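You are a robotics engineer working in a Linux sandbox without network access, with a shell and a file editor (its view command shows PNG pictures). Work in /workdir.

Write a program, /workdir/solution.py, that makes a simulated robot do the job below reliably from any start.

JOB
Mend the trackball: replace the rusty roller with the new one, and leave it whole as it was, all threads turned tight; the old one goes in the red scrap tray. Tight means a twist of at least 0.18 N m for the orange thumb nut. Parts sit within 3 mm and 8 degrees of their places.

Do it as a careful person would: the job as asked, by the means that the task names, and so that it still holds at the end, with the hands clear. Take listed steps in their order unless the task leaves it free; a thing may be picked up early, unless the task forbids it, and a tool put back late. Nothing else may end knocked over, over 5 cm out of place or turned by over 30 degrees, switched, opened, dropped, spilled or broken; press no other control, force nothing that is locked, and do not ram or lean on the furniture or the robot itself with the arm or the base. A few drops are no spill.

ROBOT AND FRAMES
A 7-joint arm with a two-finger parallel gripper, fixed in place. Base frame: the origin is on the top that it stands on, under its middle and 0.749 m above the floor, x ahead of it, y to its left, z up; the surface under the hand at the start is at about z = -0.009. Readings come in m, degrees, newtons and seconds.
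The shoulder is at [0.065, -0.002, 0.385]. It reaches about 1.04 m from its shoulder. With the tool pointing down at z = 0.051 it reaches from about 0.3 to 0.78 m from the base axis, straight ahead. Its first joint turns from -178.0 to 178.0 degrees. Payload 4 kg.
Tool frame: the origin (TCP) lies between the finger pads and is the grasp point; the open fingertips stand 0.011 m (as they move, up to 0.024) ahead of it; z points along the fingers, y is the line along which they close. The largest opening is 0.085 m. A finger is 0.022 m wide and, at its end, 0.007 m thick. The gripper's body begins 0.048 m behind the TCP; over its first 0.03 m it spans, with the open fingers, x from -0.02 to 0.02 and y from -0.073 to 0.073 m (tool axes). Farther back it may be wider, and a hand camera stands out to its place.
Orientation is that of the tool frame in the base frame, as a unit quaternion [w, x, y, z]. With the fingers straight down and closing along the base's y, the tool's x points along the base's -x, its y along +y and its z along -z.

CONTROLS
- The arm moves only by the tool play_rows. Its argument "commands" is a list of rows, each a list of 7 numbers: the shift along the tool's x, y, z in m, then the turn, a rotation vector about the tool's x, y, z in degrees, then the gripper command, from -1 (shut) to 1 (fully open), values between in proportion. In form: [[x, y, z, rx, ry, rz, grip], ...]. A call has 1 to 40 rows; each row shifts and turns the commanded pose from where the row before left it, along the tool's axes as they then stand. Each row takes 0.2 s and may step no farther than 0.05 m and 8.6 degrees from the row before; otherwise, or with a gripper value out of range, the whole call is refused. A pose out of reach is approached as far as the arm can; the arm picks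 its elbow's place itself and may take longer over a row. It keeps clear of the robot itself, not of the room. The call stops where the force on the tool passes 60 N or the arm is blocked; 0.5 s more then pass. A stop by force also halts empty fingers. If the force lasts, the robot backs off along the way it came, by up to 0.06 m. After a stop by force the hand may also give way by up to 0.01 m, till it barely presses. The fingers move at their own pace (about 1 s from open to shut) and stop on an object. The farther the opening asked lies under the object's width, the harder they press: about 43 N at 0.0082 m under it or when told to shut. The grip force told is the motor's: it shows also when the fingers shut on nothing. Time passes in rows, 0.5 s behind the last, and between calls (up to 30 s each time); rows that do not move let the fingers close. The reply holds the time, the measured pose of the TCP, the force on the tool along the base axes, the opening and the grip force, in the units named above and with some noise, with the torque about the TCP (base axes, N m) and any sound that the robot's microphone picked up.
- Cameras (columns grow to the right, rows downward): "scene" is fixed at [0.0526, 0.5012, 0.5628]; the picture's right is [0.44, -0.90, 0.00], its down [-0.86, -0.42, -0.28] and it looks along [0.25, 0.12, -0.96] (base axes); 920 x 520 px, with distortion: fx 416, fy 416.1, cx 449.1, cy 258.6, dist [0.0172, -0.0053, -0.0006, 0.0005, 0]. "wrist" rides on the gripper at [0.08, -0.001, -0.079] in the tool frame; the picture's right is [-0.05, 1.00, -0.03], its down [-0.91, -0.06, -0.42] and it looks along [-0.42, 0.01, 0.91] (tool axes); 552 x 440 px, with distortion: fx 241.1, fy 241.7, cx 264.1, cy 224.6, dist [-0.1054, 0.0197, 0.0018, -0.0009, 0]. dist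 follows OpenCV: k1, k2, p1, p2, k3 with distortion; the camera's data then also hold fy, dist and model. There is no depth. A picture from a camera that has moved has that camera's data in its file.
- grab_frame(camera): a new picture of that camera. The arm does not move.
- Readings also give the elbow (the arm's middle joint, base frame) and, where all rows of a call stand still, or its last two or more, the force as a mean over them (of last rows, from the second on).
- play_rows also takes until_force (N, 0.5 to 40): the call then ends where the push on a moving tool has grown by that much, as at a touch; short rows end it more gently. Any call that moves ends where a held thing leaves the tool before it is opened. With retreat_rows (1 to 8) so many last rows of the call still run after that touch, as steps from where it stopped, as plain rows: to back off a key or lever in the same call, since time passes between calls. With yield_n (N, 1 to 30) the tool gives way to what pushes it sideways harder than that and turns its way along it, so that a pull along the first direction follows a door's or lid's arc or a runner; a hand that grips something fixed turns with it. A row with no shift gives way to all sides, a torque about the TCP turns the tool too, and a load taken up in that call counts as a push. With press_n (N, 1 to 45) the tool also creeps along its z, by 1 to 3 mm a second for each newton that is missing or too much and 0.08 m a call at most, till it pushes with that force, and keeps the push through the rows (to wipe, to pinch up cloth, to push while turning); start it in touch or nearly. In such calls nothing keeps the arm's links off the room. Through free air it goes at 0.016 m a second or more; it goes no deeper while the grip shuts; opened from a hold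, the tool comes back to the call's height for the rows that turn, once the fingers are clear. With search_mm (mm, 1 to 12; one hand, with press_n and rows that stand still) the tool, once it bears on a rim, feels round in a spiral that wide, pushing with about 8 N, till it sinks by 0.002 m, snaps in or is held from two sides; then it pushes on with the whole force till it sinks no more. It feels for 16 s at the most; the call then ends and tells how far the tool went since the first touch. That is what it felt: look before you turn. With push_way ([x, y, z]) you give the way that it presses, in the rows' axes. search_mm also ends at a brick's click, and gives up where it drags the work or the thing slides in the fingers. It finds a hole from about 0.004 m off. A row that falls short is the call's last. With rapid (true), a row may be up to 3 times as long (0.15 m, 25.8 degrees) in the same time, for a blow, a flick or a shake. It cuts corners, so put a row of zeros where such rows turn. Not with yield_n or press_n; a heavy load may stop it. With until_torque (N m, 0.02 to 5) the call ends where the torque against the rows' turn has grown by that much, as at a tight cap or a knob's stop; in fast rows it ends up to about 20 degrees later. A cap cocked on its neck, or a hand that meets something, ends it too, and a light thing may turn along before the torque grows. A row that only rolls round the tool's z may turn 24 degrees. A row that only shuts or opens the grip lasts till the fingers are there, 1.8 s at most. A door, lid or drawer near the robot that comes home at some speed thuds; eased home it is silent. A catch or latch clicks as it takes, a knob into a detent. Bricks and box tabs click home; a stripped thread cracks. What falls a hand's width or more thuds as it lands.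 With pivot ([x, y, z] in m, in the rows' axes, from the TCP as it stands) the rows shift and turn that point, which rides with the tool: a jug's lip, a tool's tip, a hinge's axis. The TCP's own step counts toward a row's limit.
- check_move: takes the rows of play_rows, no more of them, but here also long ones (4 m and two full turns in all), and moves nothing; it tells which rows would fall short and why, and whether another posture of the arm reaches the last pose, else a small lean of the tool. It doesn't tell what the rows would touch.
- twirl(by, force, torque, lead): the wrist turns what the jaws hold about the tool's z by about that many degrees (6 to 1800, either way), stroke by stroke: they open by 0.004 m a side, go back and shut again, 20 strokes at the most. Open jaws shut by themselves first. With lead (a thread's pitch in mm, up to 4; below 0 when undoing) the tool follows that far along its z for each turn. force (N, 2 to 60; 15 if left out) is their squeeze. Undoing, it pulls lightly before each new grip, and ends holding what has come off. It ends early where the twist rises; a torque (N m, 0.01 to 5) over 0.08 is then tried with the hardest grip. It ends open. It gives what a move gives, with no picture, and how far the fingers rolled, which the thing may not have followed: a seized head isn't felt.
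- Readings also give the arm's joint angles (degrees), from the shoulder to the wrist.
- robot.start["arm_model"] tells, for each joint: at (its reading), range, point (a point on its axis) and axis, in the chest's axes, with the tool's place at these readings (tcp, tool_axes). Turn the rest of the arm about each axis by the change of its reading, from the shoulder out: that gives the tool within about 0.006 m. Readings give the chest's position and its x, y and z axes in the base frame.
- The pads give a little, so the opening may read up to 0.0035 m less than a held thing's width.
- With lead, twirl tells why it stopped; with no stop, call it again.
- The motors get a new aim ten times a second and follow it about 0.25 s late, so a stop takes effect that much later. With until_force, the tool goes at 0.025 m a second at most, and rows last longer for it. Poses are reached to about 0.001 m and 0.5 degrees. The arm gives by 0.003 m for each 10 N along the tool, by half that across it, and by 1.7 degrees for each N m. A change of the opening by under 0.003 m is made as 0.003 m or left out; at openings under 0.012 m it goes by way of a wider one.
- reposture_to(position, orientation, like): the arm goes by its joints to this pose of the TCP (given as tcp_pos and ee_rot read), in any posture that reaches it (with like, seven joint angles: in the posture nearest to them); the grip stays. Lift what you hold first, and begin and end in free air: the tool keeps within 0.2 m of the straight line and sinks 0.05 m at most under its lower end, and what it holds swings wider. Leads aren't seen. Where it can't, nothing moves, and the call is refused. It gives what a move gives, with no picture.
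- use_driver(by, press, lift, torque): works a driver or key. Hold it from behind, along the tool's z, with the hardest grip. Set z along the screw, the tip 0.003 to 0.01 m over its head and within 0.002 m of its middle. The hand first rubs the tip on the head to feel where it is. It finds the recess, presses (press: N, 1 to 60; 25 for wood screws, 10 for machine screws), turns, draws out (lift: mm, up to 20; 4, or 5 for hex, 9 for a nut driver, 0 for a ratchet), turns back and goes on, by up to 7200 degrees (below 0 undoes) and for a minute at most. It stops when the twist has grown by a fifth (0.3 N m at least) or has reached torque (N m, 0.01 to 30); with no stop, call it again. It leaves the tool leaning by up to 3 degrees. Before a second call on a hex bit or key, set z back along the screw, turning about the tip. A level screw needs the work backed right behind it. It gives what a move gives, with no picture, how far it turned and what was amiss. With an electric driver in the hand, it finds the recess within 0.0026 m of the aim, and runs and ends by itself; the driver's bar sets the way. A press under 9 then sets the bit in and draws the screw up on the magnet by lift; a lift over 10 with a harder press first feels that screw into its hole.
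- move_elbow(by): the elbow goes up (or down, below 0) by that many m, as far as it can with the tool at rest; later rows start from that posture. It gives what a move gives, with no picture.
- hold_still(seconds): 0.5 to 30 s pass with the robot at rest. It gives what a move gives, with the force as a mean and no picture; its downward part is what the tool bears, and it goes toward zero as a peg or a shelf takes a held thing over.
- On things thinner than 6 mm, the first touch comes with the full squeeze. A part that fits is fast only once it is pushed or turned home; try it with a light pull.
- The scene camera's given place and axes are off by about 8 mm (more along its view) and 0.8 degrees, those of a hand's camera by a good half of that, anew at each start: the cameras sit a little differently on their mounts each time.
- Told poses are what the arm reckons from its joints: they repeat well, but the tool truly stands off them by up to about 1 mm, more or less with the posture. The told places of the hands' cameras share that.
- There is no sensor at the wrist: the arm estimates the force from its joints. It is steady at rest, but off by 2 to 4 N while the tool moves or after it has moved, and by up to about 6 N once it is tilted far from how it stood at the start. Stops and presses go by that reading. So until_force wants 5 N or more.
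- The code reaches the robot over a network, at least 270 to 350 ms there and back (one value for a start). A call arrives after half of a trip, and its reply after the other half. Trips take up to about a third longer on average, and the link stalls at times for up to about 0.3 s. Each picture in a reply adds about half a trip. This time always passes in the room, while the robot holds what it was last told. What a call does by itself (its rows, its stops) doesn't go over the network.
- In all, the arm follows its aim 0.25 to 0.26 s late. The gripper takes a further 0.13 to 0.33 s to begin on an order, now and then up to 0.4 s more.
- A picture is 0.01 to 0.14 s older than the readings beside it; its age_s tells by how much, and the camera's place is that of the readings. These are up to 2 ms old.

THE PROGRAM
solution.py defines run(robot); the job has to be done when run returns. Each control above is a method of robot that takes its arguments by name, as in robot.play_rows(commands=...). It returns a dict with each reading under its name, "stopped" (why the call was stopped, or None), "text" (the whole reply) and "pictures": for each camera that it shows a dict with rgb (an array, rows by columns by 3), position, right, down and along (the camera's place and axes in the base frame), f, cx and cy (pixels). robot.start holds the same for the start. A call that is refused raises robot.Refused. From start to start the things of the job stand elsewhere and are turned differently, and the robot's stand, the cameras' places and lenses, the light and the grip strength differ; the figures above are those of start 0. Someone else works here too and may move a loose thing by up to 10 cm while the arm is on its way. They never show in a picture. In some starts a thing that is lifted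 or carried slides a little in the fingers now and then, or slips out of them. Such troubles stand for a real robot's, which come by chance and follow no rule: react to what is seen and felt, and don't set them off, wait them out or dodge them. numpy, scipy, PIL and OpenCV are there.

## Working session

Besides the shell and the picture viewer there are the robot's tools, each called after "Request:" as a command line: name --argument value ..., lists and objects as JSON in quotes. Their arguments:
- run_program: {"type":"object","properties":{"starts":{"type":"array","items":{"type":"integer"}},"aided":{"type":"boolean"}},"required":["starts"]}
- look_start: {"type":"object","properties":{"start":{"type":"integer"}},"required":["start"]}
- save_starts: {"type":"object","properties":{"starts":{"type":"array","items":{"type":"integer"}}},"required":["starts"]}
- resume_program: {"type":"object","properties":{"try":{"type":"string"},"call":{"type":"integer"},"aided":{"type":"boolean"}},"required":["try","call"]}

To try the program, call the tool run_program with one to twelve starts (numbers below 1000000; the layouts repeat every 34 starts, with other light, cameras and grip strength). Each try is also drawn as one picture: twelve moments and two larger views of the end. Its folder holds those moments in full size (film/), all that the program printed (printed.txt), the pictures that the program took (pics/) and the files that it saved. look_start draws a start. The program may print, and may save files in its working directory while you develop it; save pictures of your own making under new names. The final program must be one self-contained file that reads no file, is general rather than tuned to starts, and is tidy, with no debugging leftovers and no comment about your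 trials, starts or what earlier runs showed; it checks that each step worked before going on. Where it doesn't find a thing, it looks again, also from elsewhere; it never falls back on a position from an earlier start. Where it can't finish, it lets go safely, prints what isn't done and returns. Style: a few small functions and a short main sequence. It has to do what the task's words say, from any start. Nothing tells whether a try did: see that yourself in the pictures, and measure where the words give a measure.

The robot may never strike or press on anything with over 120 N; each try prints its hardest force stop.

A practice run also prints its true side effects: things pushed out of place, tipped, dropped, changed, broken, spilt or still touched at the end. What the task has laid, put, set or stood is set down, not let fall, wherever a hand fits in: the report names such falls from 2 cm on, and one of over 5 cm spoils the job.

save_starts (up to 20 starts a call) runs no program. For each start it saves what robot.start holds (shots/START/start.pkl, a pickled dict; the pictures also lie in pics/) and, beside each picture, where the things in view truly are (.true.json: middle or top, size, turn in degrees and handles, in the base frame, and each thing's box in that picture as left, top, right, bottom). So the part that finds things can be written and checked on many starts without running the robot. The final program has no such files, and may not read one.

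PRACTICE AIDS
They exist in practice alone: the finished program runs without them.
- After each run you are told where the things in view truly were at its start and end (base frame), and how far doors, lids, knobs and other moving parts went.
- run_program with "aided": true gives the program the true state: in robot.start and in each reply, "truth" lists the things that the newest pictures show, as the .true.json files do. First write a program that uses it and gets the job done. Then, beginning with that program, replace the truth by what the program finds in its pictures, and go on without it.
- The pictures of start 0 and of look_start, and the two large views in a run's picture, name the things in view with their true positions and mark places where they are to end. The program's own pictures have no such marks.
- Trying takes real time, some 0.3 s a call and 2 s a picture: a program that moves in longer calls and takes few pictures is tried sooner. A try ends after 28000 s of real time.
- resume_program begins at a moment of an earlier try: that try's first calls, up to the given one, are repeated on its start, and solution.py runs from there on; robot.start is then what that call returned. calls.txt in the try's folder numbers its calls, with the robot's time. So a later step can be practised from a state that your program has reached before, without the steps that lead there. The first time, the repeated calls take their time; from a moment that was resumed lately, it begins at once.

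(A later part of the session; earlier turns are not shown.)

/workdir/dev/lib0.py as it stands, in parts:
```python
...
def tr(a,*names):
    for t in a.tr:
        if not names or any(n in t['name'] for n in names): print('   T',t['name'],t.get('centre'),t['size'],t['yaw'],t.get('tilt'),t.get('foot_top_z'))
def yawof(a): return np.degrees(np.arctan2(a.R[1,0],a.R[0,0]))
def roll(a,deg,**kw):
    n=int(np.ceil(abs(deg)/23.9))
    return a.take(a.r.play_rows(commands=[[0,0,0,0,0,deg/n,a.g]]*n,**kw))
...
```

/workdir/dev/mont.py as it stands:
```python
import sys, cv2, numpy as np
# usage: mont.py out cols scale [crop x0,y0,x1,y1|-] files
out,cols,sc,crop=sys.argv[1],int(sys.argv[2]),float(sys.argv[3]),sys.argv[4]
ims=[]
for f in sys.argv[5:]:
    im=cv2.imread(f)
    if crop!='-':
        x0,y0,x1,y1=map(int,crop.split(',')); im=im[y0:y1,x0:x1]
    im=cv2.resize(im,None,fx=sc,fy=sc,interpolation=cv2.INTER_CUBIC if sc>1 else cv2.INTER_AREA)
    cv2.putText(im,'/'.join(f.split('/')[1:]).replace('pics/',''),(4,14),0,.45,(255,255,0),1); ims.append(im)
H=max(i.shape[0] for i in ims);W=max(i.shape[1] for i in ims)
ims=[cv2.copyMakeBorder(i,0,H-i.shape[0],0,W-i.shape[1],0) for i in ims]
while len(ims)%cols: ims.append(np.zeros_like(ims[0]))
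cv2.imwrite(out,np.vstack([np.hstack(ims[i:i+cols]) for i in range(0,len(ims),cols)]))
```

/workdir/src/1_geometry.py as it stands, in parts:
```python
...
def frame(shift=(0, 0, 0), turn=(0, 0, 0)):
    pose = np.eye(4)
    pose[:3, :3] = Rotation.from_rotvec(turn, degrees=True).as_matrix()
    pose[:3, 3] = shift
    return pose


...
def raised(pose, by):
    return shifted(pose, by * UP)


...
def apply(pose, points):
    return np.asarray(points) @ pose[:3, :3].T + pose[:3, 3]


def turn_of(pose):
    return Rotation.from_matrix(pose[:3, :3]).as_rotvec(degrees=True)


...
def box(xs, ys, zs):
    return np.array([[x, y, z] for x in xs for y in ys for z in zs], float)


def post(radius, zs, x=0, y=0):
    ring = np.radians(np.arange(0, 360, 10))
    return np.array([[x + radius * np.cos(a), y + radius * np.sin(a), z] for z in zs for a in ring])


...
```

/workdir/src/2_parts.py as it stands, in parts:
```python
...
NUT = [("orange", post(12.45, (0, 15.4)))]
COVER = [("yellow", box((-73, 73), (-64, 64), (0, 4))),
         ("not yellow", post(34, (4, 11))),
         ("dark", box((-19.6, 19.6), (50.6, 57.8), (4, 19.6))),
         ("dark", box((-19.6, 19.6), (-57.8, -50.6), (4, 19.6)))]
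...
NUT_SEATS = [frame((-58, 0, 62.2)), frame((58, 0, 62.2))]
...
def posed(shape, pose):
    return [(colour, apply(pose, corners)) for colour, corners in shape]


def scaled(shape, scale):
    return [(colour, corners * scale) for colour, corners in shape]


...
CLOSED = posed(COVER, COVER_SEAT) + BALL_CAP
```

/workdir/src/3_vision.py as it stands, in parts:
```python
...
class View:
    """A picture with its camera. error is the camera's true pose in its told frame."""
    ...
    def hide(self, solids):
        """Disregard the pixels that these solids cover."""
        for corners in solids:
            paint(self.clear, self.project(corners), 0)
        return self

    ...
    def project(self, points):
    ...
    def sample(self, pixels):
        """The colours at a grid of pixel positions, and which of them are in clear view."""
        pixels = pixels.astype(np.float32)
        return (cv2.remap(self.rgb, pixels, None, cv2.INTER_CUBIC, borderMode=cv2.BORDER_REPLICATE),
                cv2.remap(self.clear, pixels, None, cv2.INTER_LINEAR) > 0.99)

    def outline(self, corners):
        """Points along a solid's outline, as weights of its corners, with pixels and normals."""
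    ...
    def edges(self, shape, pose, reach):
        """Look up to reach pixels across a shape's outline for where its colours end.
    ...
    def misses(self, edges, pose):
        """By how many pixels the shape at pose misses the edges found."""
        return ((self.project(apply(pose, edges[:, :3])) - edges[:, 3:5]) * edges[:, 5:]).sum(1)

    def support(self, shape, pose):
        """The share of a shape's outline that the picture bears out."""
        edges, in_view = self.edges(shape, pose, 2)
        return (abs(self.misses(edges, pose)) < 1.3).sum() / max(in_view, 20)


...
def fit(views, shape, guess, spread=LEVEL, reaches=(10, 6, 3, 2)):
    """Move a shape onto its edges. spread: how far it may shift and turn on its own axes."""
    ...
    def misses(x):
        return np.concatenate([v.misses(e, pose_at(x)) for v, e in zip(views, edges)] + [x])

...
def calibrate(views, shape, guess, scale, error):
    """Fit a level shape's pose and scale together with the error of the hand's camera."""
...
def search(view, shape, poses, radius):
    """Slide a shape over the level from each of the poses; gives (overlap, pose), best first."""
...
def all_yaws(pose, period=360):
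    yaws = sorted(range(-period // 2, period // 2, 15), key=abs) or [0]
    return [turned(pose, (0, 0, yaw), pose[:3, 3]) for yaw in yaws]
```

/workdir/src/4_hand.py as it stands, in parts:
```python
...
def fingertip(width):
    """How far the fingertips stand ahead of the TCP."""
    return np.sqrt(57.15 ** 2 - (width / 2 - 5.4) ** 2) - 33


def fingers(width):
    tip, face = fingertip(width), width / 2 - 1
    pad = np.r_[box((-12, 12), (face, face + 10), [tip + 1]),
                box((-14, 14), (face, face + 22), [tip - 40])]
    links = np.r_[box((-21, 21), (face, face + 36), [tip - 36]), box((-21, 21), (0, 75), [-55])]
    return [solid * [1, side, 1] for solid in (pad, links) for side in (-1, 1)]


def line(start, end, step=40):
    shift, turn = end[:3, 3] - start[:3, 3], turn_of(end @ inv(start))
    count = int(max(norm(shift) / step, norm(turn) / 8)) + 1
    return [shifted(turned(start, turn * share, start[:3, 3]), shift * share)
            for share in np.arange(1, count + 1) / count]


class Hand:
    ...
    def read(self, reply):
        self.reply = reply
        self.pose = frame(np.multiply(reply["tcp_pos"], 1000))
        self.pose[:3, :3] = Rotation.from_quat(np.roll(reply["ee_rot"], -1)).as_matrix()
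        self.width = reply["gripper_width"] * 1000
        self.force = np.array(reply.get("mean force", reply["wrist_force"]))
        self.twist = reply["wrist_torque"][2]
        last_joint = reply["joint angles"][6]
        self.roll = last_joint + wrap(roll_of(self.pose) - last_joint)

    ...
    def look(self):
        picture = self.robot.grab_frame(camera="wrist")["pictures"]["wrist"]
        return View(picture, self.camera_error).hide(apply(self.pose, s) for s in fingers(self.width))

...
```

View /workdir/dev/m.png

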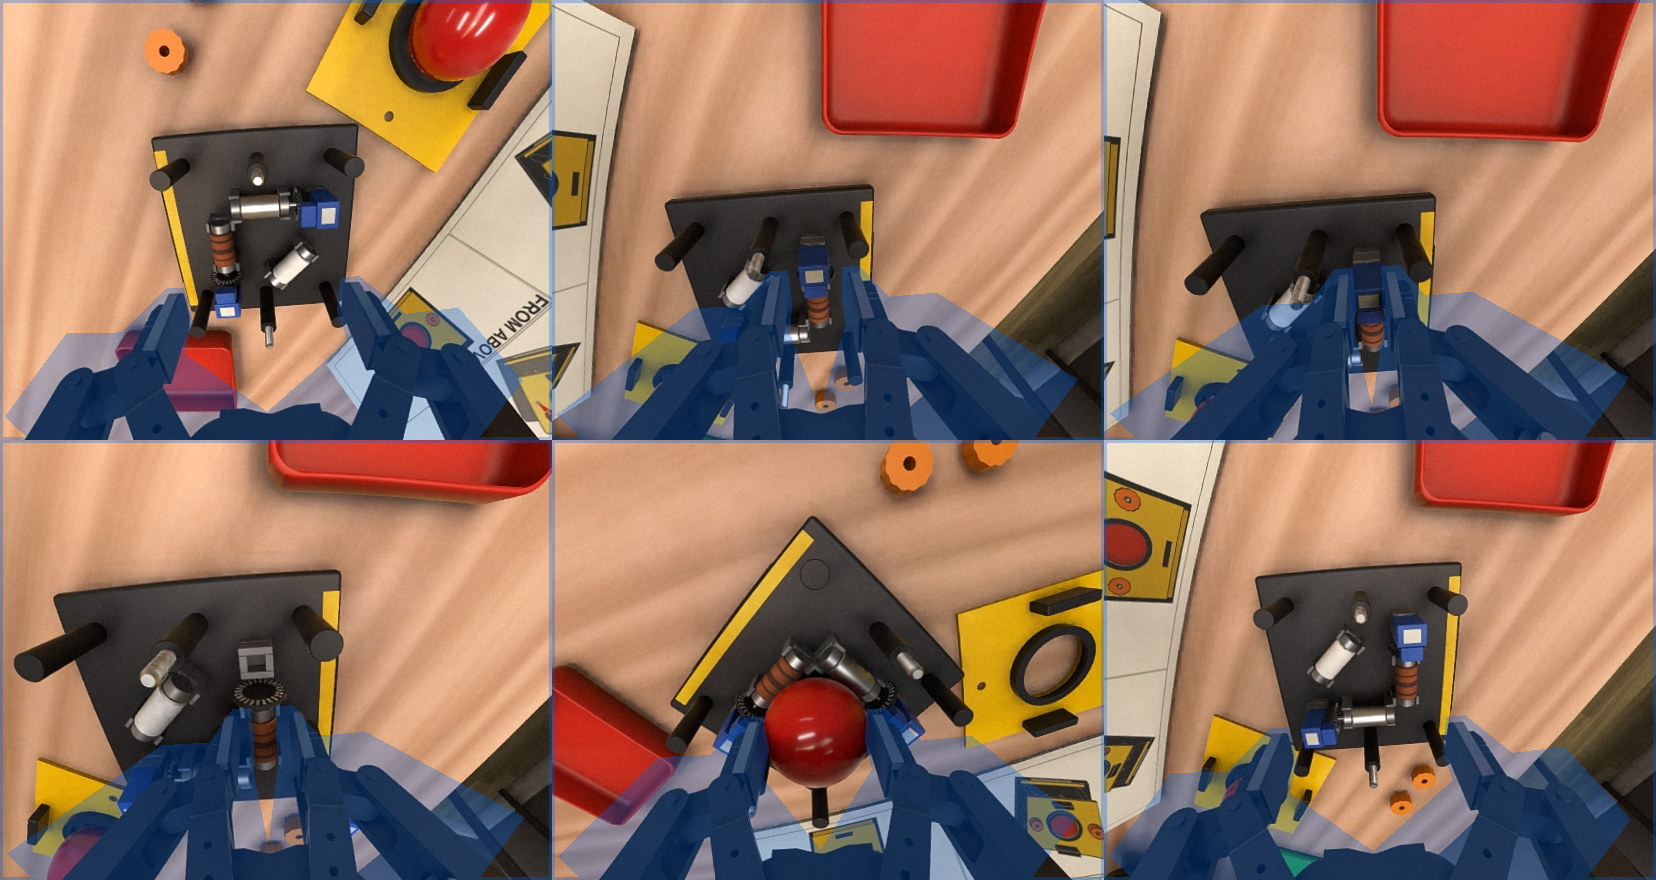

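Request:
run_program --starts '[1,2,4,8,13,21,29,30]' --aided true

```text
start 1: the program ran to its end; ended at 57 s after 26 calls; force stops 0; side effects: none; picture: runs/016_start1/film.png
truly, at the start (base frame, m): trackball base middle [0.331, 0.329, 0.031], turned 129.0 degrees; new roller middle [0.251, 0.146, 0.014], turned 82.0 degrees; red ball middle [0.331, 0.329, 0.048], turned 129.0 degrees; trackball cover middle [0.331, 0.329, 0.062], turned 129.0 degrees; orange thumb nut middle [0.368, 0.284, 0.063], turned 129.0 degrees; orange thumb nut middle [0.295, 0.373, 0.063], turned 129.0 degrees; scrap top [0.382, 0.697, -0.002], turned 54.0 degrees; spares tray middle [0.211, 0.147, 0.005], turned 82.0 degrees
truly, at the end (base frame, m): trackball base middle [0.331, 0.329, 0.031], turned 129.0 degrees; red ball middle [0.331, 0.329, 0.048], turned 129.0 degrees; trackball cover middle [0.331, 0.329, 0.062], turned 129.0 degrees; orange thumb nut middle [0.295, 0.373, 0.063], turned 129.0 degrees; rusty roller middle [0.351, 0.35, 0.026], turned 129.0 degrees; scrap top [0.382, 0.697, -0.002], turned 54.0 degrees; red scrap tray middle [0.382, 0.697, 0.009], turned 54.0 degrees; yellow lead plug middle [0.066, 0.8, -0.001], turned 53.0 degrees; red lead plug middle [0.037, 0.745, 0.0], turned 75.0 degrees; trackball leaflet middle [-0.012, 0.487, 0.127], turned 75.0 degrees; red lead plug middle [-0.01, 0.723, 0.0], turned 83.0 degrees; orange lead plug middle [0.005, 0.785, 0.0], turned 75.0 degrees; orange lead plug middle [0.015, 0.822, 0.0], turned 75.0 degrees; yellow lead plug middle [0.036, 0.884, -0.001], turned 59.0 degrees
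0.5960023 [331.66575204 328.28623295  -5.        ] 0.9955292846095264 [ 7.94073718 -2.88608737 -4.46774691] [-0.85048049 -0.44667325  1.8124257 ]
calls 26 real 65 cpu 1

start 2: the program ran to its end; ended at 55 s after 26 calls; force stops 0; side effects: none; picture: runs/016_start2/film.png
truly, at the start (base frame, m): trackball base middle [0.081, -0.465, 0.036], turned 133.0 degrees; new roller middle [0.188, -0.787, 0.019], turned 87.0 degrees; red ball middle [0.081, -0.465, 0.052], turned 133.0 degrees; trackball cover middle [0.081, -0.465, 0.066], turned 133.0 degrees; orange thumb nut middle [0.119, -0.506, 0.067], turned 133.0 degrees; orange thumb nut middle [0.042, -0.423, 0.067], turned 133.0 degrees; scrap top [0.046, -0.213, 0.004], turned 135.0 degrees; trackball leaflet middle [-0.16, -0.557, 0.132], turned 104.0 degrees; red lead plug middle [-0.252, -0.348, 0.005], turned 113.0 degrees; red lead plug middle [-0.326, -0.314, 0.006], turned 58.0 degrees; orange lead plug middle [-0.284, -0.275, 0.005], turned 99.0 degrees; orange lead plug middle [-0.291, -0.235, 0.005], turned 99.0 degrees; red patch lead middle [-0.416, -0.359, 0.003]; yellow lead plug middle [-0.292, -0.213, 0.005], turned 99.0 degrees; orange patch lead middle [-0.415, -0.276, 0.002]; yellow lead plug middle [-0.299, -0.174, 0.005], turned 99.0 degrees
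truly, at the end (base frame, m): trackball base middle [0.081, -0.465, 0.036], turned 133.0 degrees; new roller middle [0.188, -0.787, 0.019], turned 87.0 degrees; red ball middle [0.081, -0.465, 0.052], turned 133.0 degrees; trackball cover middle [0.081, -0.465, 0.066], turned 133.0 degrees; orange thumb nut middle [0.119, -0.506, 0.067], turned 133.0 degrees; orange thumb nut middle [0.042, -0.423, 0.067], turned 133.0 degrees; scrap top [0.046, -0.213, 0.004], turned 135.0 degrees; red scrap tray middle [0.046, -0.213, 0.015], turned 135.0 degrees; white lead plug middle [-0.258, -0.083, 0.005], turned 95.0 degrees; yellow lead plug middle [-0.299, -0.174, 0.005], turned 99.0 degrees; yellow lead plug middle [-0.292, -0.213, 0.005], turned 99.0 degrees; green lead plug middle [-0.302, -0.152, 0.005], turned 99.0 degrees; orange lead plug middle [-0.291, -0.235, 0.005], turned 99.0 degrees; green lead plug middle [-0.309, -0.112, 0.005], turned 99.0 degrees; white lead plug middle [-0.322, -0.047, 0.005], turned 71.0 degrees
0.61026293 [  80.4925974  -465.00684975   -5.        ] 0.973721971169886 [-0.68397347 -3.67725481  8.04092931] [-0.32226763 -0.31328475 -0.22792603]
calls 26 real 55 cpu 1

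start 4: the program ran to its end; ended at 56 s after 26 calls; force stops 0; side effects: none; picture: runs/016_start4/film.png
truly, at the start (base frame, m): trackball base middle [0.548, 0.241, 0.031], turned -167.0 degrees; new roller middle [0.757, 0.38, 0.013], turned 168.0 degrees; red ball middle [0.548, 0.241, 0.047], turned -167.0 degrees; trackball cover middle [0.548, 0.241, 0.062], turned -167.0 degrees; optical sensor middle [0.585, 0.212, 0.032], turned -77.0 degrees; orange thumb nut middle [0.605, 0.254, 0.063], turned -167.0 degrees; orange thumb nut middle [0.491, 0.227, 0.063], turned -167.0 degrees; scrap top [0.173, 0.204, -0.003], turned -141.0 degrees; trackball leaflet middle [0.542, -0.038, 0.126], turned -171.0 degrees; red lead plug middle [0.322, -0.141, -0.001], turned -168.0 degrees; red lead plug middle [0.283, -0.149, -0.001], turned -168.0 degrees; red patch lead middle [0.332, -0.283, -0.005]; orange lead plug middle [0.259, -0.18, -0.001], turned 163.0 degrees; orange lead plug middle [0.244, -0.187, -0.001], turned 171.0 degrees
truly, at the end (base frame, m): trackball base middle [0.548, 0.241, 0.031], turned -167.0 degrees; new roller middle [0.757, 0.38, 0.013], turned 168.0 degrees; red ball middle [0.548, 0.241, 0.047], turned -167.0 degrees; trackball cover middle [0.548, 0.241, 0.062], turned -167.0 degrees; orange thumb nut middle [0.605, 0.254, 0.063], turned -167.0 degrees; orange thumb nut middle [0.491, 0.227, 0.063], turned -167.0 degrees; scrap top [0.173, 0.204, -0.003], turned -141.0 degrees; red scrap tray middle [0.173, 0.204, 0.006], turned -141.0 degrees; green lead plug middle [0.146, -0.126, -0.002], turned 162.0 degrees; yellow lead plug middle [0.201, -0.164, -0.002], turned -168.0 degrees; red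 lead plug middle [0.283, -0.149, -0.001], turned -168.0 degrees; yellow lead plug middle [0.161, -0.172, -0.002], turned -168.0 degrees; red lead plug middle [0.322, -0.141, -0.001], turned -168.0 degrees; orange lead plug middle [0.259, -0.18, -0.001], turned 163.0 degrees; orange lead plug middle [0.244, -0.187, -0.001], turned 171.0 degrees; white lead plug middle [0.071, -0.235, -0.002], turned 156.0 degrees
0.46650705 [547.63129189 240.82658896  -5.        ] 1.0127207549068498 [-5.03197012  1.69443095 -9.47699652] [-0.13712913 -0.05694337  0.23612971]
calls 26 real 69 cpu 1

start 8: the program ran to its end; ended at 54 s after 26 calls; force stops 0; side effects: none; picture: runs/016_start8/film.png
truly, at the start (base frame, m): trackball base middle [0.329, 0.279, 0.032], turned 31.0 degrees; new roller middle [0.208, 0.123, 0.014], turned 49.0 degrees; red ball middle [0.329, 0.28, 0.048], turned 31.0 degrees; trackball cover middle [0.329, 0.279, 0.063], turned 31.0 degrees; orange thumb nut middle [0.279, 0.25, 0.064], turned 31.0 degrees; orange thumb nut middle [0.38, 0.309, 0.064], turned 31.0 degrees; scrap top [0.572, 0.557, -0.001], turned 31.0 degrees; spares tray middle [0.175, 0.146, 0.006], turned 49.0 degrees
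truly, at the end (base frame, m): trackball base middle [0.329, 0.279, 0.032], turned 31.0 degrees; new roller middle [0.208, 0.123, 0.014], turned 49.0 degrees; idler roller middle [0.337, 0.308, 0.027], turned -14.0 degrees; red ball middle [0.329, 0.28, 0.048], turned 31.0 degrees; trackball cover middle [0.329, 0.279, 0.063], turned 31.0 degrees; optical sensor middle [0.376, 0.273, 0.033], turned 31.0 degrees; orange thumb nut middle [0.279, 0.25, 0.064], turned 31.0 degrees; orange thumb nut middle [0.38, 0.309, 0.064], turned 31.0 degrees; scrap top [0.572, 0.557, -0.001], turned 31.0 degrees; red scrap tray middle [0.572, 0.557, 0.009], turned 31.0 degrees; green lead plug middle [0.377, 0.886, 0.0], turned 43.0 degrees; trackball leaflet middle [0.104, 0.529, 0.127], turned 53.0 degrees
0.3916223 [328.10334672 279.31494386  -5.        ] 1.0034189425054272 [ 0.85934959  4.83918309 -4.19374201] [ 0.10890775  0.36006243 -0.08205691]
calls 26 real 66 cpu 1

start 13: the program ran to its end; ended at 56 s after 26 calls; force stops 0; side effects: none; picture: runs/016_start13/film.png
truly, at the start (base frame, m): trackball base middle [0.23, 0.452, 0.03], turned -151.0 degrees; new roller middle [0.521, 0.6, 0.013], turned -136.0 degrees; red ball middle [0.23, 0.452, 0.046], turned -151.0 degrees; trackball cover middle [0.23, 0.452, 0.06], turned -151.0 degrees; orange thumb nut middle [0.28, 0.479, 0.062], turned -151.0 degrees; orange thumb nut middle [0.18, 0.425, 0.062], turned -151.0 degrees; scrap top [0.048, 0.295, -0.002], turned -156.0 degrees; red scrap tray middle [0.048, 0.295, 0.007], turned -156.0 degrees
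truly, at the end (base frame, m): trackball base middle [0.23, 0.452, 0.03], turned -151.0 degrees; new roller middle [0.521, 0.6, 0.013], turned -136.0 degrees; red ball middle [0.23, 0.452, 0.046], turned -151.0 degrees; trackball cover middle [0.23, 0.452, 0.06], turned -151.0 degrees; orange thumb nut middle [0.28, 0.479, 0.062], turned -151.0 degrees; orange thumb nut middle [0.18, 0.425, 0.062], turned -151.0 degrees; scrap top [0.048, 0.295, -0.002], turned -156.0 degrees; red scrap tray middle [0.048, 0.295, 0.007], turned -156.0 degrees; red lead plug middle [0.25, 0.002, 0.0], turned -134.0 degrees; orange lead plug middle [0.209, -0.066, 0.0], turned -148.0 degrees; orange lead plug middle [0.244, -0.045, 0.0], turned -148.0 degrees; yellow lead plug middle [0.189, -0.076, -0.001], turned -148.0 degrees; yellow lead plug middle [0.155, -0.097, -0.001], turned -148.0 degrees; green lead plug middle [0.137, -0.108, -0.001], turned -148.0 degrees; trackball leaflet middle [0.471, 0.165, 0.126], turned -155.0 degrees; red lead plug middle [0.348, -0.057, 0.0], turned 137.0 degrees
0.52785444 [229.18659479 451.3895391   -5.        ] 0.9811610159035337 [ 3.52178752  3.11906078 -8.2687263 ] [-0.18983853 -0.10690192  0.46616026]
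calls 26 real 52 cpu 1

start 21: the program ran to its end; ended at 57 s after 26 calls; force stops 0; side effects: none; picture: runs/016_start21/film.png
truly, at the start (base frame, m): trackball base middle [0.34, 0.289, 0.028], turned 64.0 degrees; new roller middle [0.222, 0.084, 0.011], turned 23.0 degrees; red ball middle [0.34, 0.289, 0.044], turned 64.0 degrees; trackball cover middle [0.34, 0.289, 0.058], turned 64.0 degrees; orange thumb nut middle [0.316, 0.238, 0.059], turned 64.0 degrees; orange thumb nut middle [0.365, 0.34, 0.059], turned 64.0 degrees; scrap top [0.674, 0.427, -0.004], turned 22.0 degrees
truly, at the end (base frame, m): trackball base middle [0.34, 0.289, 0.028], turned 64.0 degrees; new roller middle [0.222, 0.084, 0.011], turned 23.0 degrees; red ball middle [0.34, 0.289, 0.044], turned 64.0 degrees; trackball cover middle [0.34, 0.289, 0.058], turned 64.0 degrees; optical sensor middle [0.381, 0.309, 0.029], turned 64.0 degrees; orange thumb nut middle [0.316, 0.238, 0.059], turned 64.0 degrees; orange thumb nut middle [0.365, 0.34, 0.059], turned 64.0 degrees; rusty roller middle [0.368, 0.28, 0.023], turned 64.0 degrees; scrap top [0.674, 0.427, -0.004], turned 22.0 degrees; red scrap tray middle [0.674, 0.427, 0.006], turned 22.0 degrees; trackball leaflet middle [0.261, 0.537, 0.124], turned 32.0 degrees
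0.5457392 [339.70625362 289.18238365  -5.        ] 0.9771591753621409 [-1.53979211  0.20072169 -1.11786971] [-0.16178601  0.49676966 -0.04142775]
calls 26 real 51 cpu 1

start 29: the program ran to its end; ended at 57 s after 26 calls; force stops 0; side effects: none; picture: runs/016_start29/film.png
truly, at the start (base frame, m): trackball base middle [0.446, 0.267, 0.03], turned -97.0 degrees; new roller middle [0.804, 0.374, 0.011], turned 154.0 degrees; red ball middle [0.446, 0.267, 0.047], turned -97.0 degrees; trackball cover middle [0.446, 0.267, 0.062], turned -97.0 degrees; orange thumb nut middle [0.454, 0.328, 0.063], turned -97.0 degrees; orange thumb nut middle [0.438, 0.207, 0.063], turned -97.0 degrees; scrap top [0.19, 0.265, -0.006], turned -178.0 degrees; red scrap tray middle [0.19, 0.265, 0.003], turned -178.0 degrees
truly, at the end (base frame, m): trackball base middle [0.446, 0.267, 0.03], turned -97.0 degrees; new roller middle [0.804, 0.374, 0.011], turned 154.0 degrees; red ball middle [0.446, 0.267, 0.047], turned -97.0 degrees; trackball cover middle [0.446, 0.267, 0.062], turned -97.0 degrees; orange thumb nut middle [0.454, 0.328, 0.063], turned -97.0 degrees; orange thumb nut middle [0.438, 0.207, 0.063], turned -97.0 degrees; rusty roller middle [0.414, 0.267, 0.024], turned -97.0 degrees; scrap top [0.19, 0.265, -0.006], turned -178.0 degrees; red scrap tray middle [0.19, 0.265, 0.003], turned -178.0 degrees; orange lead plug middle [0.22, -0.109, -0.004], turned -171.0 degrees; yellow lead plug middle [0.198, -0.11, -0.004], turned -171.0 degrees; orange lead plug middle [0.26, -0.102, -0.004], turned -171.0 degrees; red lead plug middle [0.281, -0.099, -0.004], turned -171.0 degrees; yellow lead plug middle [0.159, -0.116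, -0.004], turned -171.0 degrees; green lead plug middle [0.137, -0.12, -0.004], turned -171.0 degrees; red lead plug middle [0.321, -0.092, -0.004], turned -171.0 degrees
0.56703895 [445.87969741 267.43020005  -5.        ] 1.0550572663711373 [-7.51073085  3.21462497 -8.84331751] [-0.00556505  0.43490544  0.03648733]
calls 26 real 62 cpu 1

start 30: the program ran to its end; ended at 55 s after 26 calls; force stops 0; side effects: none; picture: runs/016_start30/film.png
truly, at the start (base frame, m): trackball base middle [0.044, -0.63, 0.038], turned 87.0 degrees; new roller middle [0.1, -0.83, 0.019], turned 79.0 degrees; red ball middle [0.044, -0.63, 0.055], turned 87.0 degrees; trackball cover middle [0.044, -0.63, 0.07], turned 87.0 degrees; orange thumb nut middle [0.04, -0.691, 0.071], turned 87.0 degrees; orange thumb nut middle [0.048, -0.568, 0.071], turned 87.0 degrees; scrap top [0.074, -0.255, 0.002], turned 94.0 degrees; red scrap tray middle [0.074, -0.255, 0.011], turned 94.0 degrees
truly, at the end (base frame, m): trackball base middle [0.044, -0.63, 0.038], turned 87.0 degrees; new roller middle [0.1, -0.83, 0.019], turned 79.0 degrees; red ball middle [0.044, -0.63, 0.055], turned 87.0 degrees; trackball cover middle [0.044, -0.63, 0.07], turned 87.0 degrees; orange thumb nut middle [0.04, -0.691, 0.071], turned 87.0 degrees; orange thumb nut middle [0.048, -0.568, 0.071], turned 87.0 degrees; scrap top [0.074, -0.255, 0.002], turned 94.0 degrees; red scrap tray middle [0.074, -0.255, 0.011], turned 94.0 degrees; red lead plug middle [-0.201, -0.257, 0.004], turned 101.0 degrees; yellow lead plug middle [-0.224, -0.159, 0.003], turned 84.0 degrees; orange lead plug middle [-0.228, -0.181, 0.004], turned 84.0 degrees; yellow lead plug middle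 [-0.22, -0.119, 0.003], turned 84.0 degrees; orange lead plug middle [-0.232, -0.221, 0.004], turned 84.0 degrees; green lead plug middle [-0.217, -0.098, 0.003], turned 84.0 degrees; green lead plug middle [-0.213, -0.058, 0.003], turned 85.0 degrees; white lead plug middle [-0.211, -0.036, 0.003], turned 84.0 degrees
0.38982603 [  43.80351046 -629.97904308   -5.        ] 1.0575896130420166 [-1.3460179  -2.1209944   8.39283586] [-0.2548446   0.00788929  0.17158324]
calls 26 real 64 cpu 1
```

```bash
cd /workdir; cut -c1-200 runs/016_start21/log.txt; ls runs/016_start21/pics; python3 dev/mont.py dev/m.png 4 .75 - $(for s in 1 8 21 30; do ls runs/016_start$s/pics/*wrist.png | sed -n '2p;6p;8p;9p'; done)
```

```text
1 t5 travel<hover 19  [391.2, 263.5, 330.5] F [1.1, -2.1, 0.9] T 0.18 w85.1 j [7, 26, -46, 96, 20, 66, 78]
2 look<_run_code<_run_module_as_main {'camera': 'wrist'}
3 t8 travel<hover 9  [379.5, 250.7, 154.8] F [1.8, -1.6, -0.1] T 0.34 w85.1 j [15, 40, -34, 112, 35, 38, 65]
4 look<_run_code<_run_module_as_main {'camera': 'wrist'}
5 t13 travel<hover 18  [302.9, 250.3, 155.0] F [2.35, -2.46, 0.1] T 0.16 w85.1 j [40, 31, -8, 124, 10, 26, -9]
6 look<_run_code<_run_module_as_main {'camera': 'wrist'}
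7 t18 travel<hover 18  [301.1, 327.5, 153.9] F [0.64, -1.89, 0.65] T 0.1 w85.1 j [66, 36, 18, 113, -18, 34, -80]
8 look<_run_code<_run_module_as_main {'camera': 'wrist'}
9 t22 set_fingers 1  [301.1, 327.4, 153.9] F [0.02, -1.59, 0.27] T 0.11 w0.0 j [66, 36, 18, 113, -18, 34, -80]
10 t23 travel 5  [324.4, 347.6, 155.7] F [-1.09, -1.82, 0.28] T 0.21 w0.0 j [65, 38, 18, 108, -18, 37, -80]
11 t25 _run_code 3  [324.7, 348.7, 97.5] F [-1.0, -3.9, -1.2] T 0.42 w0.0 j [62, 45, 14, 109, -21, 29, -77]
12 t29 feel<_run_code 22 {'until_force': 6} [324.2, 349.2, 76.0] F [-0.2, -1.0, 0.6] T 0.24 w0.0 j [61, 47, 13, 109, -22, 26, -77] stopped in row 17: the force on the tool changed by as much as was as
13 t31 _run_code 3  [324.2, 349.2, 76.1] F [-0.17, -1.13, 0.46] T 0.25 w0.0 j [61, 47, 13, 109, -22, 26, -77]
14 t32 _run_code 3  [324.2, 349.2, 76.0] F [-0.42, -1.6, 2.62] T 0.26 w0.0 j [61, 47, 13, 109, -22, 26, -77]
15 t34 _run_code 3  [324.2, 349.2, 75.9] F [-1.15, -2.65, 7.04] T 0.25 w0.0 j [61, 47, 13, 109, -22, 26, -76]
16 t35 _run_code 3  [324.2, 349.2, 75.9] F [-1.52, -3.16, 9.35] T 0.25 w0.0 j [61, 47, 13, 109, -22, 26, -76]
17 t36 rise 3  [324.0, 348.2, 151.0] F [1.1, -1.7, -1.3] T 0.34 w0.0 j [65, 38, 18, 108, -19, 36, -80]
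18 t39 set_fingers 1  [324.0, 348.2, 150.6] F [1.19, -1.61, -1.2] T 0.32 w84.8 j [65, 38, 18, 108, -19, 36, -80]
19 t42 travel<hover 9  [300.7, 327.8, 330.0] F [0.2, -1.42, 0.92] T 0.08 w84.8 j [71, 18, 23, 101, -8, 63, -89]
20 look<_run_code<_run_module_as_main {'camera': 'wrist'}
21 t48 travel<hover 25  [168.0, 90.6, 220.5] F [1.1, -2.4, -1.0] T -0.15 w84.8 j [55, 17, 19, 137, -5, 50, 8]
22 look<_run_code<_run_module_as_main {'camera': 'wrist'}
23 t51 travel<hover 6  [169.5, 92.2, 154.4] F [0.6, -2.0, -0.3] T 0.08 w84.8 j [51, 30, 15, 141, -11, 33, 14]
24 look<_run_code<_run_module_as_main {'camera': 'wrist'}
25 t56 travel<hover 19  [645.6, 404.5, 155.3] F [0.86, -0.75, 0.18] T 0.1 w84.8 j [38, 72, 16, 26, -16, 82, 4]
26 look<_run_code<_run_module_as_main {'camera': 'wrist'}
000_scene.json
000_scene.png
000_wrist.json
000_wrist.png
002_wrist.json
002_wrist.png
005_wrist.json
005_wrist.png
008_wrist.json
008_wrist.png
011_wrist.json
011_wrist.png
027_wrist.json
027_wrist.png
030_wrist.json
030_wrist.png
032_wrist.json
032_wrist.png
035_wrist.json
035_wrist.png
```

View /workdir/dev/m.png

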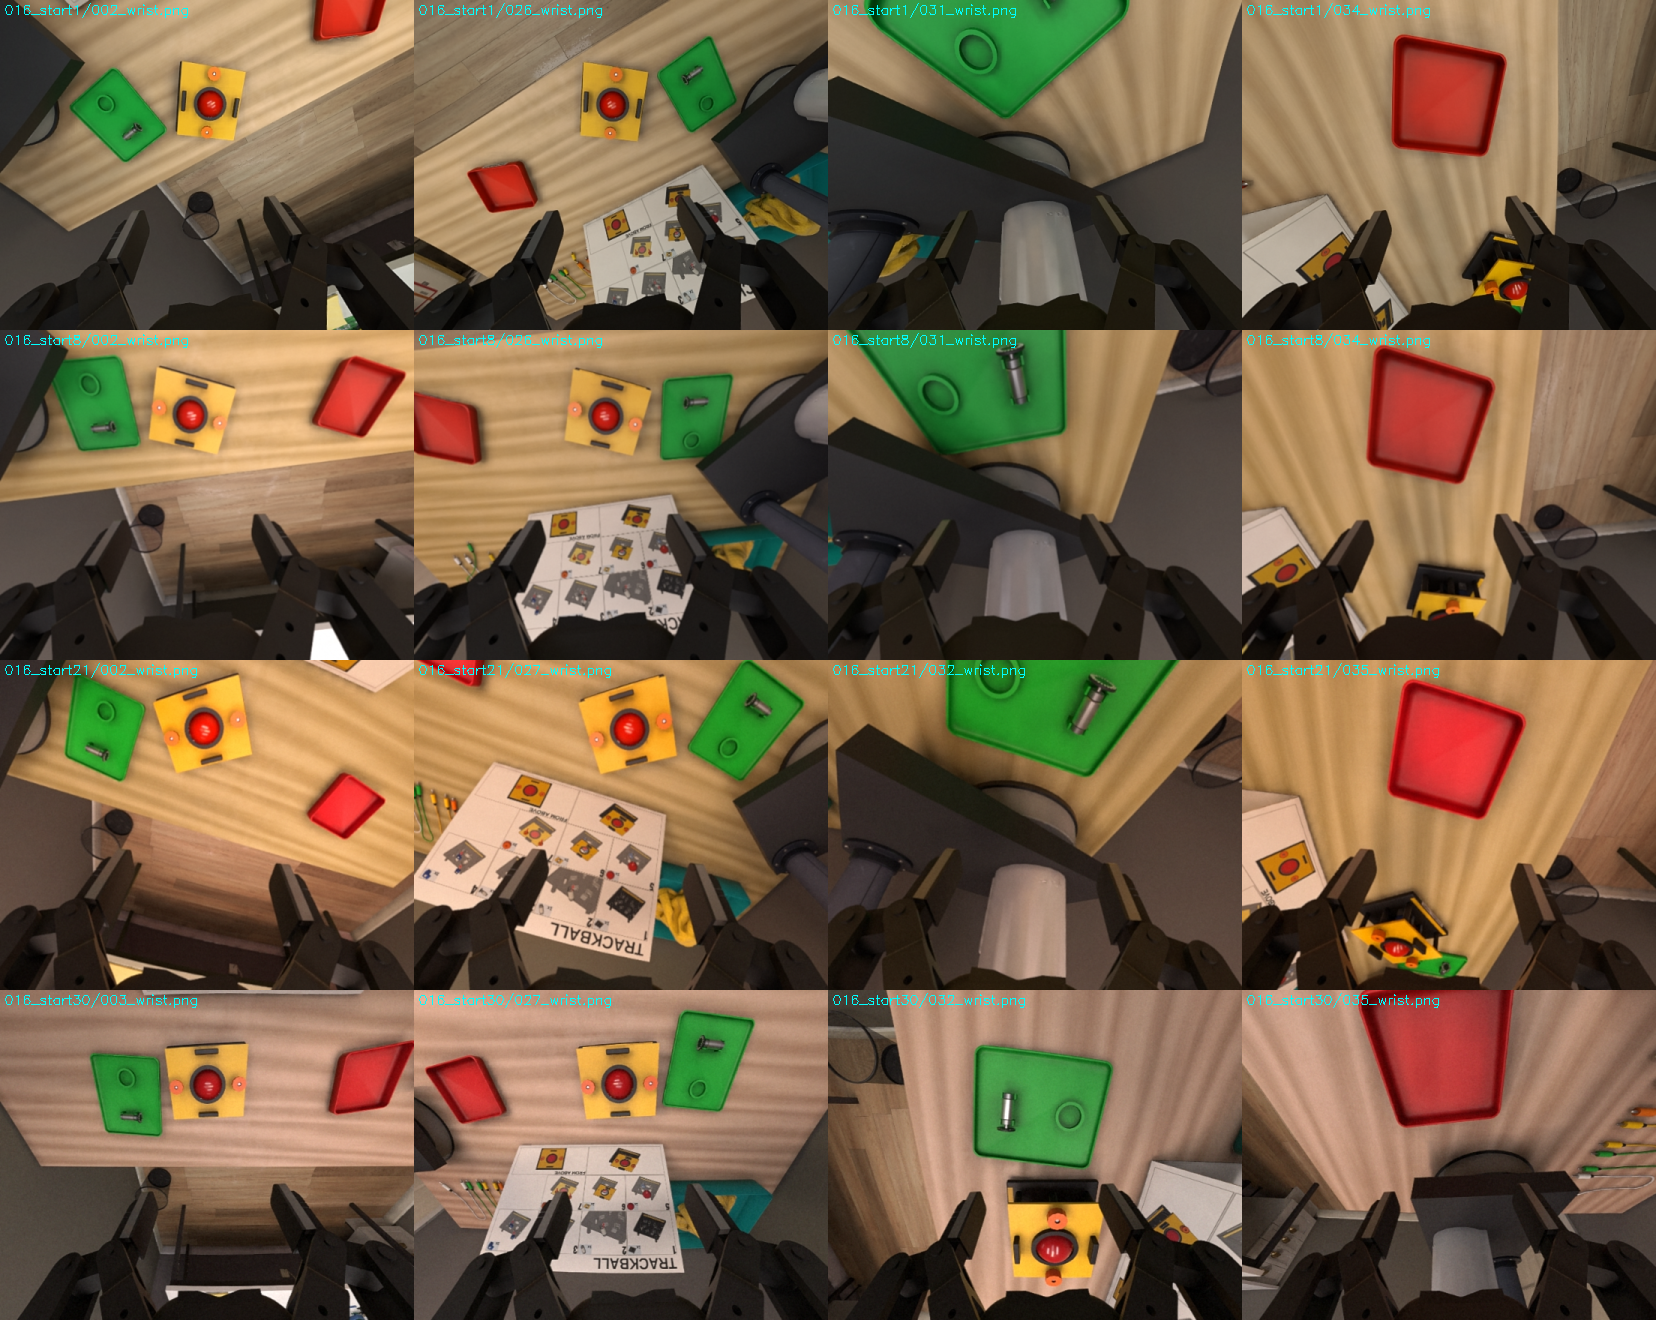

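```bash
cd /workdir && cat > dev/L.py <<'E'
import os; os.environ['OMP_NUM_THREADS']='1'
import pickle,json,time,glob,sys
exec(''.join(open(f).read() for f in sorted(glob.glob('/workdir/src/[0-9]*.py'))))
np.set_printoptions(precision=2,suppress=True,linewidth=170)
def load(run):
    """-> start, log, shots; a shot: dict(pic, pose, width, truth, n, file)"""
    d=glob.glob(f'/workdir/runs/{run}')[0]
    start,log=pickle.load(open(d+'/log.pkl','rb'))
    files=sorted([f for f in glob.glob(d+'/pics/*.png')],key=lambda f:int(os.path.basename(f).split('_')[0]))
    files=files[-sum(n=='grab_frame' for n,_,_ in log):]
    shots=[];last=start
    for i,(n,kw,o) in enumerate(log,1):
        if 'tcp_pos' in o: last=o
        if n=='grab_frame':
            f=files[len(shots)]; p=dict(o['pictures'][kw['camera']]); p['rgb']=cv2.imread(f)[:,:,::-1]
            P=frame(np.multiply(last['tcp_pos'],1e3)); P[:3,:3]=Rotation.from_quat(np.roll(last['ee_rot'],-1)).as_matrix()
            shots.append(dict(pic=p,pose=P,width=last['gripper_width']*1e3,truth=o.get('truth'),n=i,file=f,cam=kw['camera']))
    return start,log,shots
def view(sh,err=np.eye(4)):
    if sh['cam']=='scene': return View(sh['pic'])
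    return View(sh['pic'],err).hide(apply(sh['pose'],s) for s in fingers(sh['width']))
def true(sh,name):
    return [t for t in sh['truth'] if name in t['name']]
def draw(v,items,zoom=3,half=70,centre=None):
    im=np.clip(v.rgb[:,:,::-1],0,255).astype(np.uint8).copy(); im[v.clear==0]=im[v.clear==0]*.8+[45,15,0]
    if centre is None: centre=v.project(apply(items[0][1],np.vstack([c for _,c in items[0][0]]).mean(0)))
    o=centre-half
    im=cv2.warpAffine(im,np.array([[zoom,0,-o[0]*zoom],[0,zoom,-o[1]*zoom]],float),(int(2*half*zoom),)*2,flags=cv2.INTER_CUBIC)
    for shape,pose in items:
        for c,k in shape:
            for p in v.outline(apply(pose,k))[1]: cv2.circle(im,tuple(int(x) for x in np.round((p-o)*zoom)),1,(255,255,0),-1)
        for e in v.edges(shape,pose,2)[0]: cv2.circle(im,tuple(int(x) for x in np.round((e[3:5]-o)*zoom)),1,(255,0,255),-1)
    return im
def sheet(ims,cols,out='/workdir/dev/m.png',labels=None):
    ims=[i.copy() for i in ims]
    for i,l in zip(ims,labels or []): cv2.putText(i,str(l),(3,13),0,.45,(0,0,0),3); cv2.putText(i,str(l),(3,13),0,.45,(255,255,255),1)
    while len(ims)%cols: ims.append(np.zeros_like(ims[0]))
    cv2.imwrite(out,np.vstack([np.hstack(ims[i:i+cols]) for i in range(0,len(ims),cols)]))
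E
python3 - <<'E'
p='/workdir/src/4_hand.py'; s=open(p).read()
a=s.index('def fingers(width)'); b=s.index('def line(')
s=s[:a]+'''def fingers(width):
    """Solids that enclose the fingers, in the tool frame."""
    tip, face = fingertip(width), width / 2
    pad = np.r_[box((-12, 12), (face, face + 9), [tip]), box((-12, 12), (face, face + 16), [tip - 38])]
    links = np.r_[box((-19, 19), (face + 5, face + 33), [tip - 39]), box((-20, 20), (4, 72), [-55])]
    return [solid * [1, side, 1] for solid in (pad, links) for side in (-1, 1)]


'''+s[b:]
open(p,'w').write(s)
E
cat > dev/t_cal.py <<'E'
exec(open('/workdir/dev/L.py').read())
res={}
for s in (1,2,4,8,13,21,29,30):
    st,log,sh=load(f'016_start{s}')
    vs=[view(x) for x in sh[:5]]
    t=true(sh[0],'trackball base')[0]; c=true(sh[0],'cover')[0]
    base=search(View(st['pictures']['scene']),CLOSED,all_yaws(frame((60,0,-5)),180),900)[0][1]
    base=search(vs[0],CLOSED,all_yaws(base,180),150)[0][1]
    z=log[13][2]['tcp_pos'][2]*1e3-fingertip(0)
    top=posed(COVER,frame((0,0,-4)))
    g=base.copy(); g[2,3]=z
    p,sc,err=calibrate(vs,top,g,1,np.eye(4))
    rms=[np.median(abs(v.misses(v.edges(scaled(top,sc),p,2)[0],p))) for v in vs]
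    print(s,p[:2,3]-np.multiply(t['centre'][:2],1e3),'%.1f %s'%(z-62.2*sc,t['foot_top_z'][0]),'%.3f %.3f'%(sc,c['size'][0]/.146),err[:3,3],turn_of(err),np.array(rms),np.array([v.support(scaled(top,sc),p) for v in vs]))
    print('    ',*[(fit([v],scaled(top,sc),p)-p)[:2,3] for v in vs])
    res[s]=(raised(p,-62.2*sc),sc,err)
pickle.dump(res,open('/workdir/dev/cal16.pkl','wb'))
E
python3 dev/t_cal.py
```

```text
1 [ 0.62 -0.63] -6.2 -0.006 0.994 1.000 [ 7.24 -3.25 -3.  ] [-0.76 -0.21  1.52] [0.2  0.1  0.14 0.15 0.19] [0.89 0.9  0.92 0.88 0.88]
     [-0.01  0.44] [-0.06 -0.01] [ 0.03 -0.12] [ 0.05 -0.02] [0.04 0.41]
2 [-0.5 -0. ] -0.8 0.0 0.975 0.973 [-0.78 -1.58  3.93] [-0.31 -0.21 -0.4 ] [0.11 0.18 0.15 0.15 0.15] [0.86 0.93 0.89 0.94 0.8 ]
     [-0.07  0.01] [ 0.03 -0.03] [-0.04  0.01] [0.01 0.01] [-0.02  0.02]
4 [-0.39 -0.16] -7.4 -0.007 1.014 1.014 [-5.25  0.71 -7.61] [-0.19  0.05  0.08] [0.07 0.14 0.09 0.11 0.15] [0.52 0.76 0.71 0.78 0.75]
     [-0.01 -0.04] [-0.04  0.01] [0.03 0.03] [ 0.03 -0.03] [-0.2  0.1]
8 [-0.88  0.3 ] -6.0 -0.006 1.009 1.007 [ 1.23  4.72 -4.48] [0.07 0.22 0.  ] [0.09 0.29 0.22 0.19 0.23] [0.22 0.47 0.49 0.45 0.24]
     [-0.13 -0.05] [-0.17 -0.05] [0.34 0.06] [0.02 0.12] [-0.29 -0.23]
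13 [-0.28 -0.85] -7.1 -0.006 0.980 0.979 [ 5.84  2.45 -5.97] [ 0.11 -2.56  5.02] [0.15 0.14 0.15 0.15 0.14] [0.73 0.76 0.65 0.78 0.75]
     [-0.05  0.  ] [-0.02 -0.02] [0.09 0.02] [-0.03  0.02] [-0.02  0.01]
21 [-0.34  0.12] -8.5 -0.008 0.974 0.973 [-2.1  -1.17  2.84] [-0.1   1.69 -2.33] [0.31 0.14 0.23 0.17 0.23] [0.75 0.84 0.91 0.83 0.7 ]
     [-0.34 -0.36] [-0.03 -0.08] [0.17 0.09] [-0.05  0.12] [-0.3  -0.24]
29 [-0.07  0.44] -10.1 -0.01 1.053 1.055 [-8.17  0.97 -3.83] [-0.03  0.52  0.02] [0.13 0.16 0.25 0.24 0.14] [0.89 0.91 0.86 0.85 0.85]
     [0.2  0.11] [0.06 0.01] [-0.15  0.1 ] [-0.03 -0.2 ] [0.25 0.07]
30 [-0.19  0.01] -2.6 -0.002 1.060 1.055 [-1.23 -0.72  5.87] [-0.24 -0.06  0.22] [0.19 0.25 0.11 0.21 0.16] [0.33 0.53 0.51 0.64 0.42]
     [-0.21 -0.33] [-0.02 -0.07] [-0.01  0.1 ] [ 0.05 -0.03] [-0.12 -0.11]
```

```bash
cd /workdir && cat > dev/t_col.py <<'E'
exec(open('/workdir/dev/L.py').read())
res=pickle.load(open('/workdir/dev/cal16.pkl','rb')); ims=[]
for s,(B,sc,err) in res.items():
    st,log,sh=load(f'016_start{s}')
    v=view(sh[2],err); out=[]
    for n,pts in (('cover',[(40,40,62),(-40,40,62),(40,-40,62),(-40,-40,62)]),('table',post(125,[0])),('nut',np.r_[post(8,[77.6],58),post(8,[77.6],-58)]),('ball',post(15,[78])),('bezel',post(30,[69]))):
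        rgb,cl=v.sample(v.project(apply(B,np.array(pts)*sc))[None]); r,g,b=np.median(rgb[cl],0)+4
        out.append('%s %3d g/r%.2f b/g%.2f'%(n,r,g/r,b/g))
    print('%2d'%s,' | '.join(out))
    ims.append(draw(v,[(scaled(CLOSED[:4]+posed(NUT,NUT_SEATS[0])+posed(NUT,NUT_SEATS[1]),sc),B)],1.5,135))
sheet(ims,4,labels=list(res))
E
python3 dev/t_col.py
```

```text
 1 cover 235 g/r0.77 b/g0.26 | table 187 g/r0.84 b/g0.74 | nut 251 g/r0.52 b/g0.29 | ball 197 g/r0.13 b/g0.17 | bezel  67 g/r0.98 b/g1.00
 2 cover 218 g/r0.85 b/g0.22 | table 169 g/r0.81 b/g0.57 | nut 208 g/r0.53 b/g0.38 | ball 167 g/r0.15 b/g0.88 | bezel  73 g/r0.96 b/g0.92
 4 cover 258 g/r0.78 b/g0.34 | table 225 g/r0.86 b/g0.67 | nut 258 g/r0.54 b/g0.34 | ball 190 g/r0.16 b/g1.22 | bezel  80 g/r0.94 b/g1.06
 8 cover 238 g/r0.75 b/g0.43 | table 189 g/r0.80 b/g0.67 | nut 248 g/r0.55 b/g0.53 | ball 194 g/r0.17 b/g0.62 | bezel  71 g/r0.92 b/g1.01
13 cover 227 g/r0.72 b/g0.33 | table 183 g/r0.79 b/g0.81 | nut 217 g/r0.48 b/g0.65 | ball 160 g/r0.16 b/g0.97 | bezel  66 g/r0.89 b/g1.09
21 cover 255 g/r0.68 b/g0.22 | table 195 g/r0.76 b/g0.63 | nut 254 g/r0.43 b/g0.22 | ball 235 g/r0.11 b/g0.24 | bezel  78 g/r0.83 b/g0.93
29 cover 176 g/r0.85 b/g0.28 | table 170 g/r0.86 b/g0.73 | nut 183 g/r0.52 b/g0.55 | ball 127 g/r0.18 b/g1.10 | bezel  49 g/r1.06 b/g0.97
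30 cover 214 g/r0.74 b/g0.44 | table 187 g/r0.79 b/g0.80 | nut 231 g/r0.48 b/g0.67 | ball 150 g/r0.18 b/g1.05 | bezel  66 g/r0.92 b/g0.98
```

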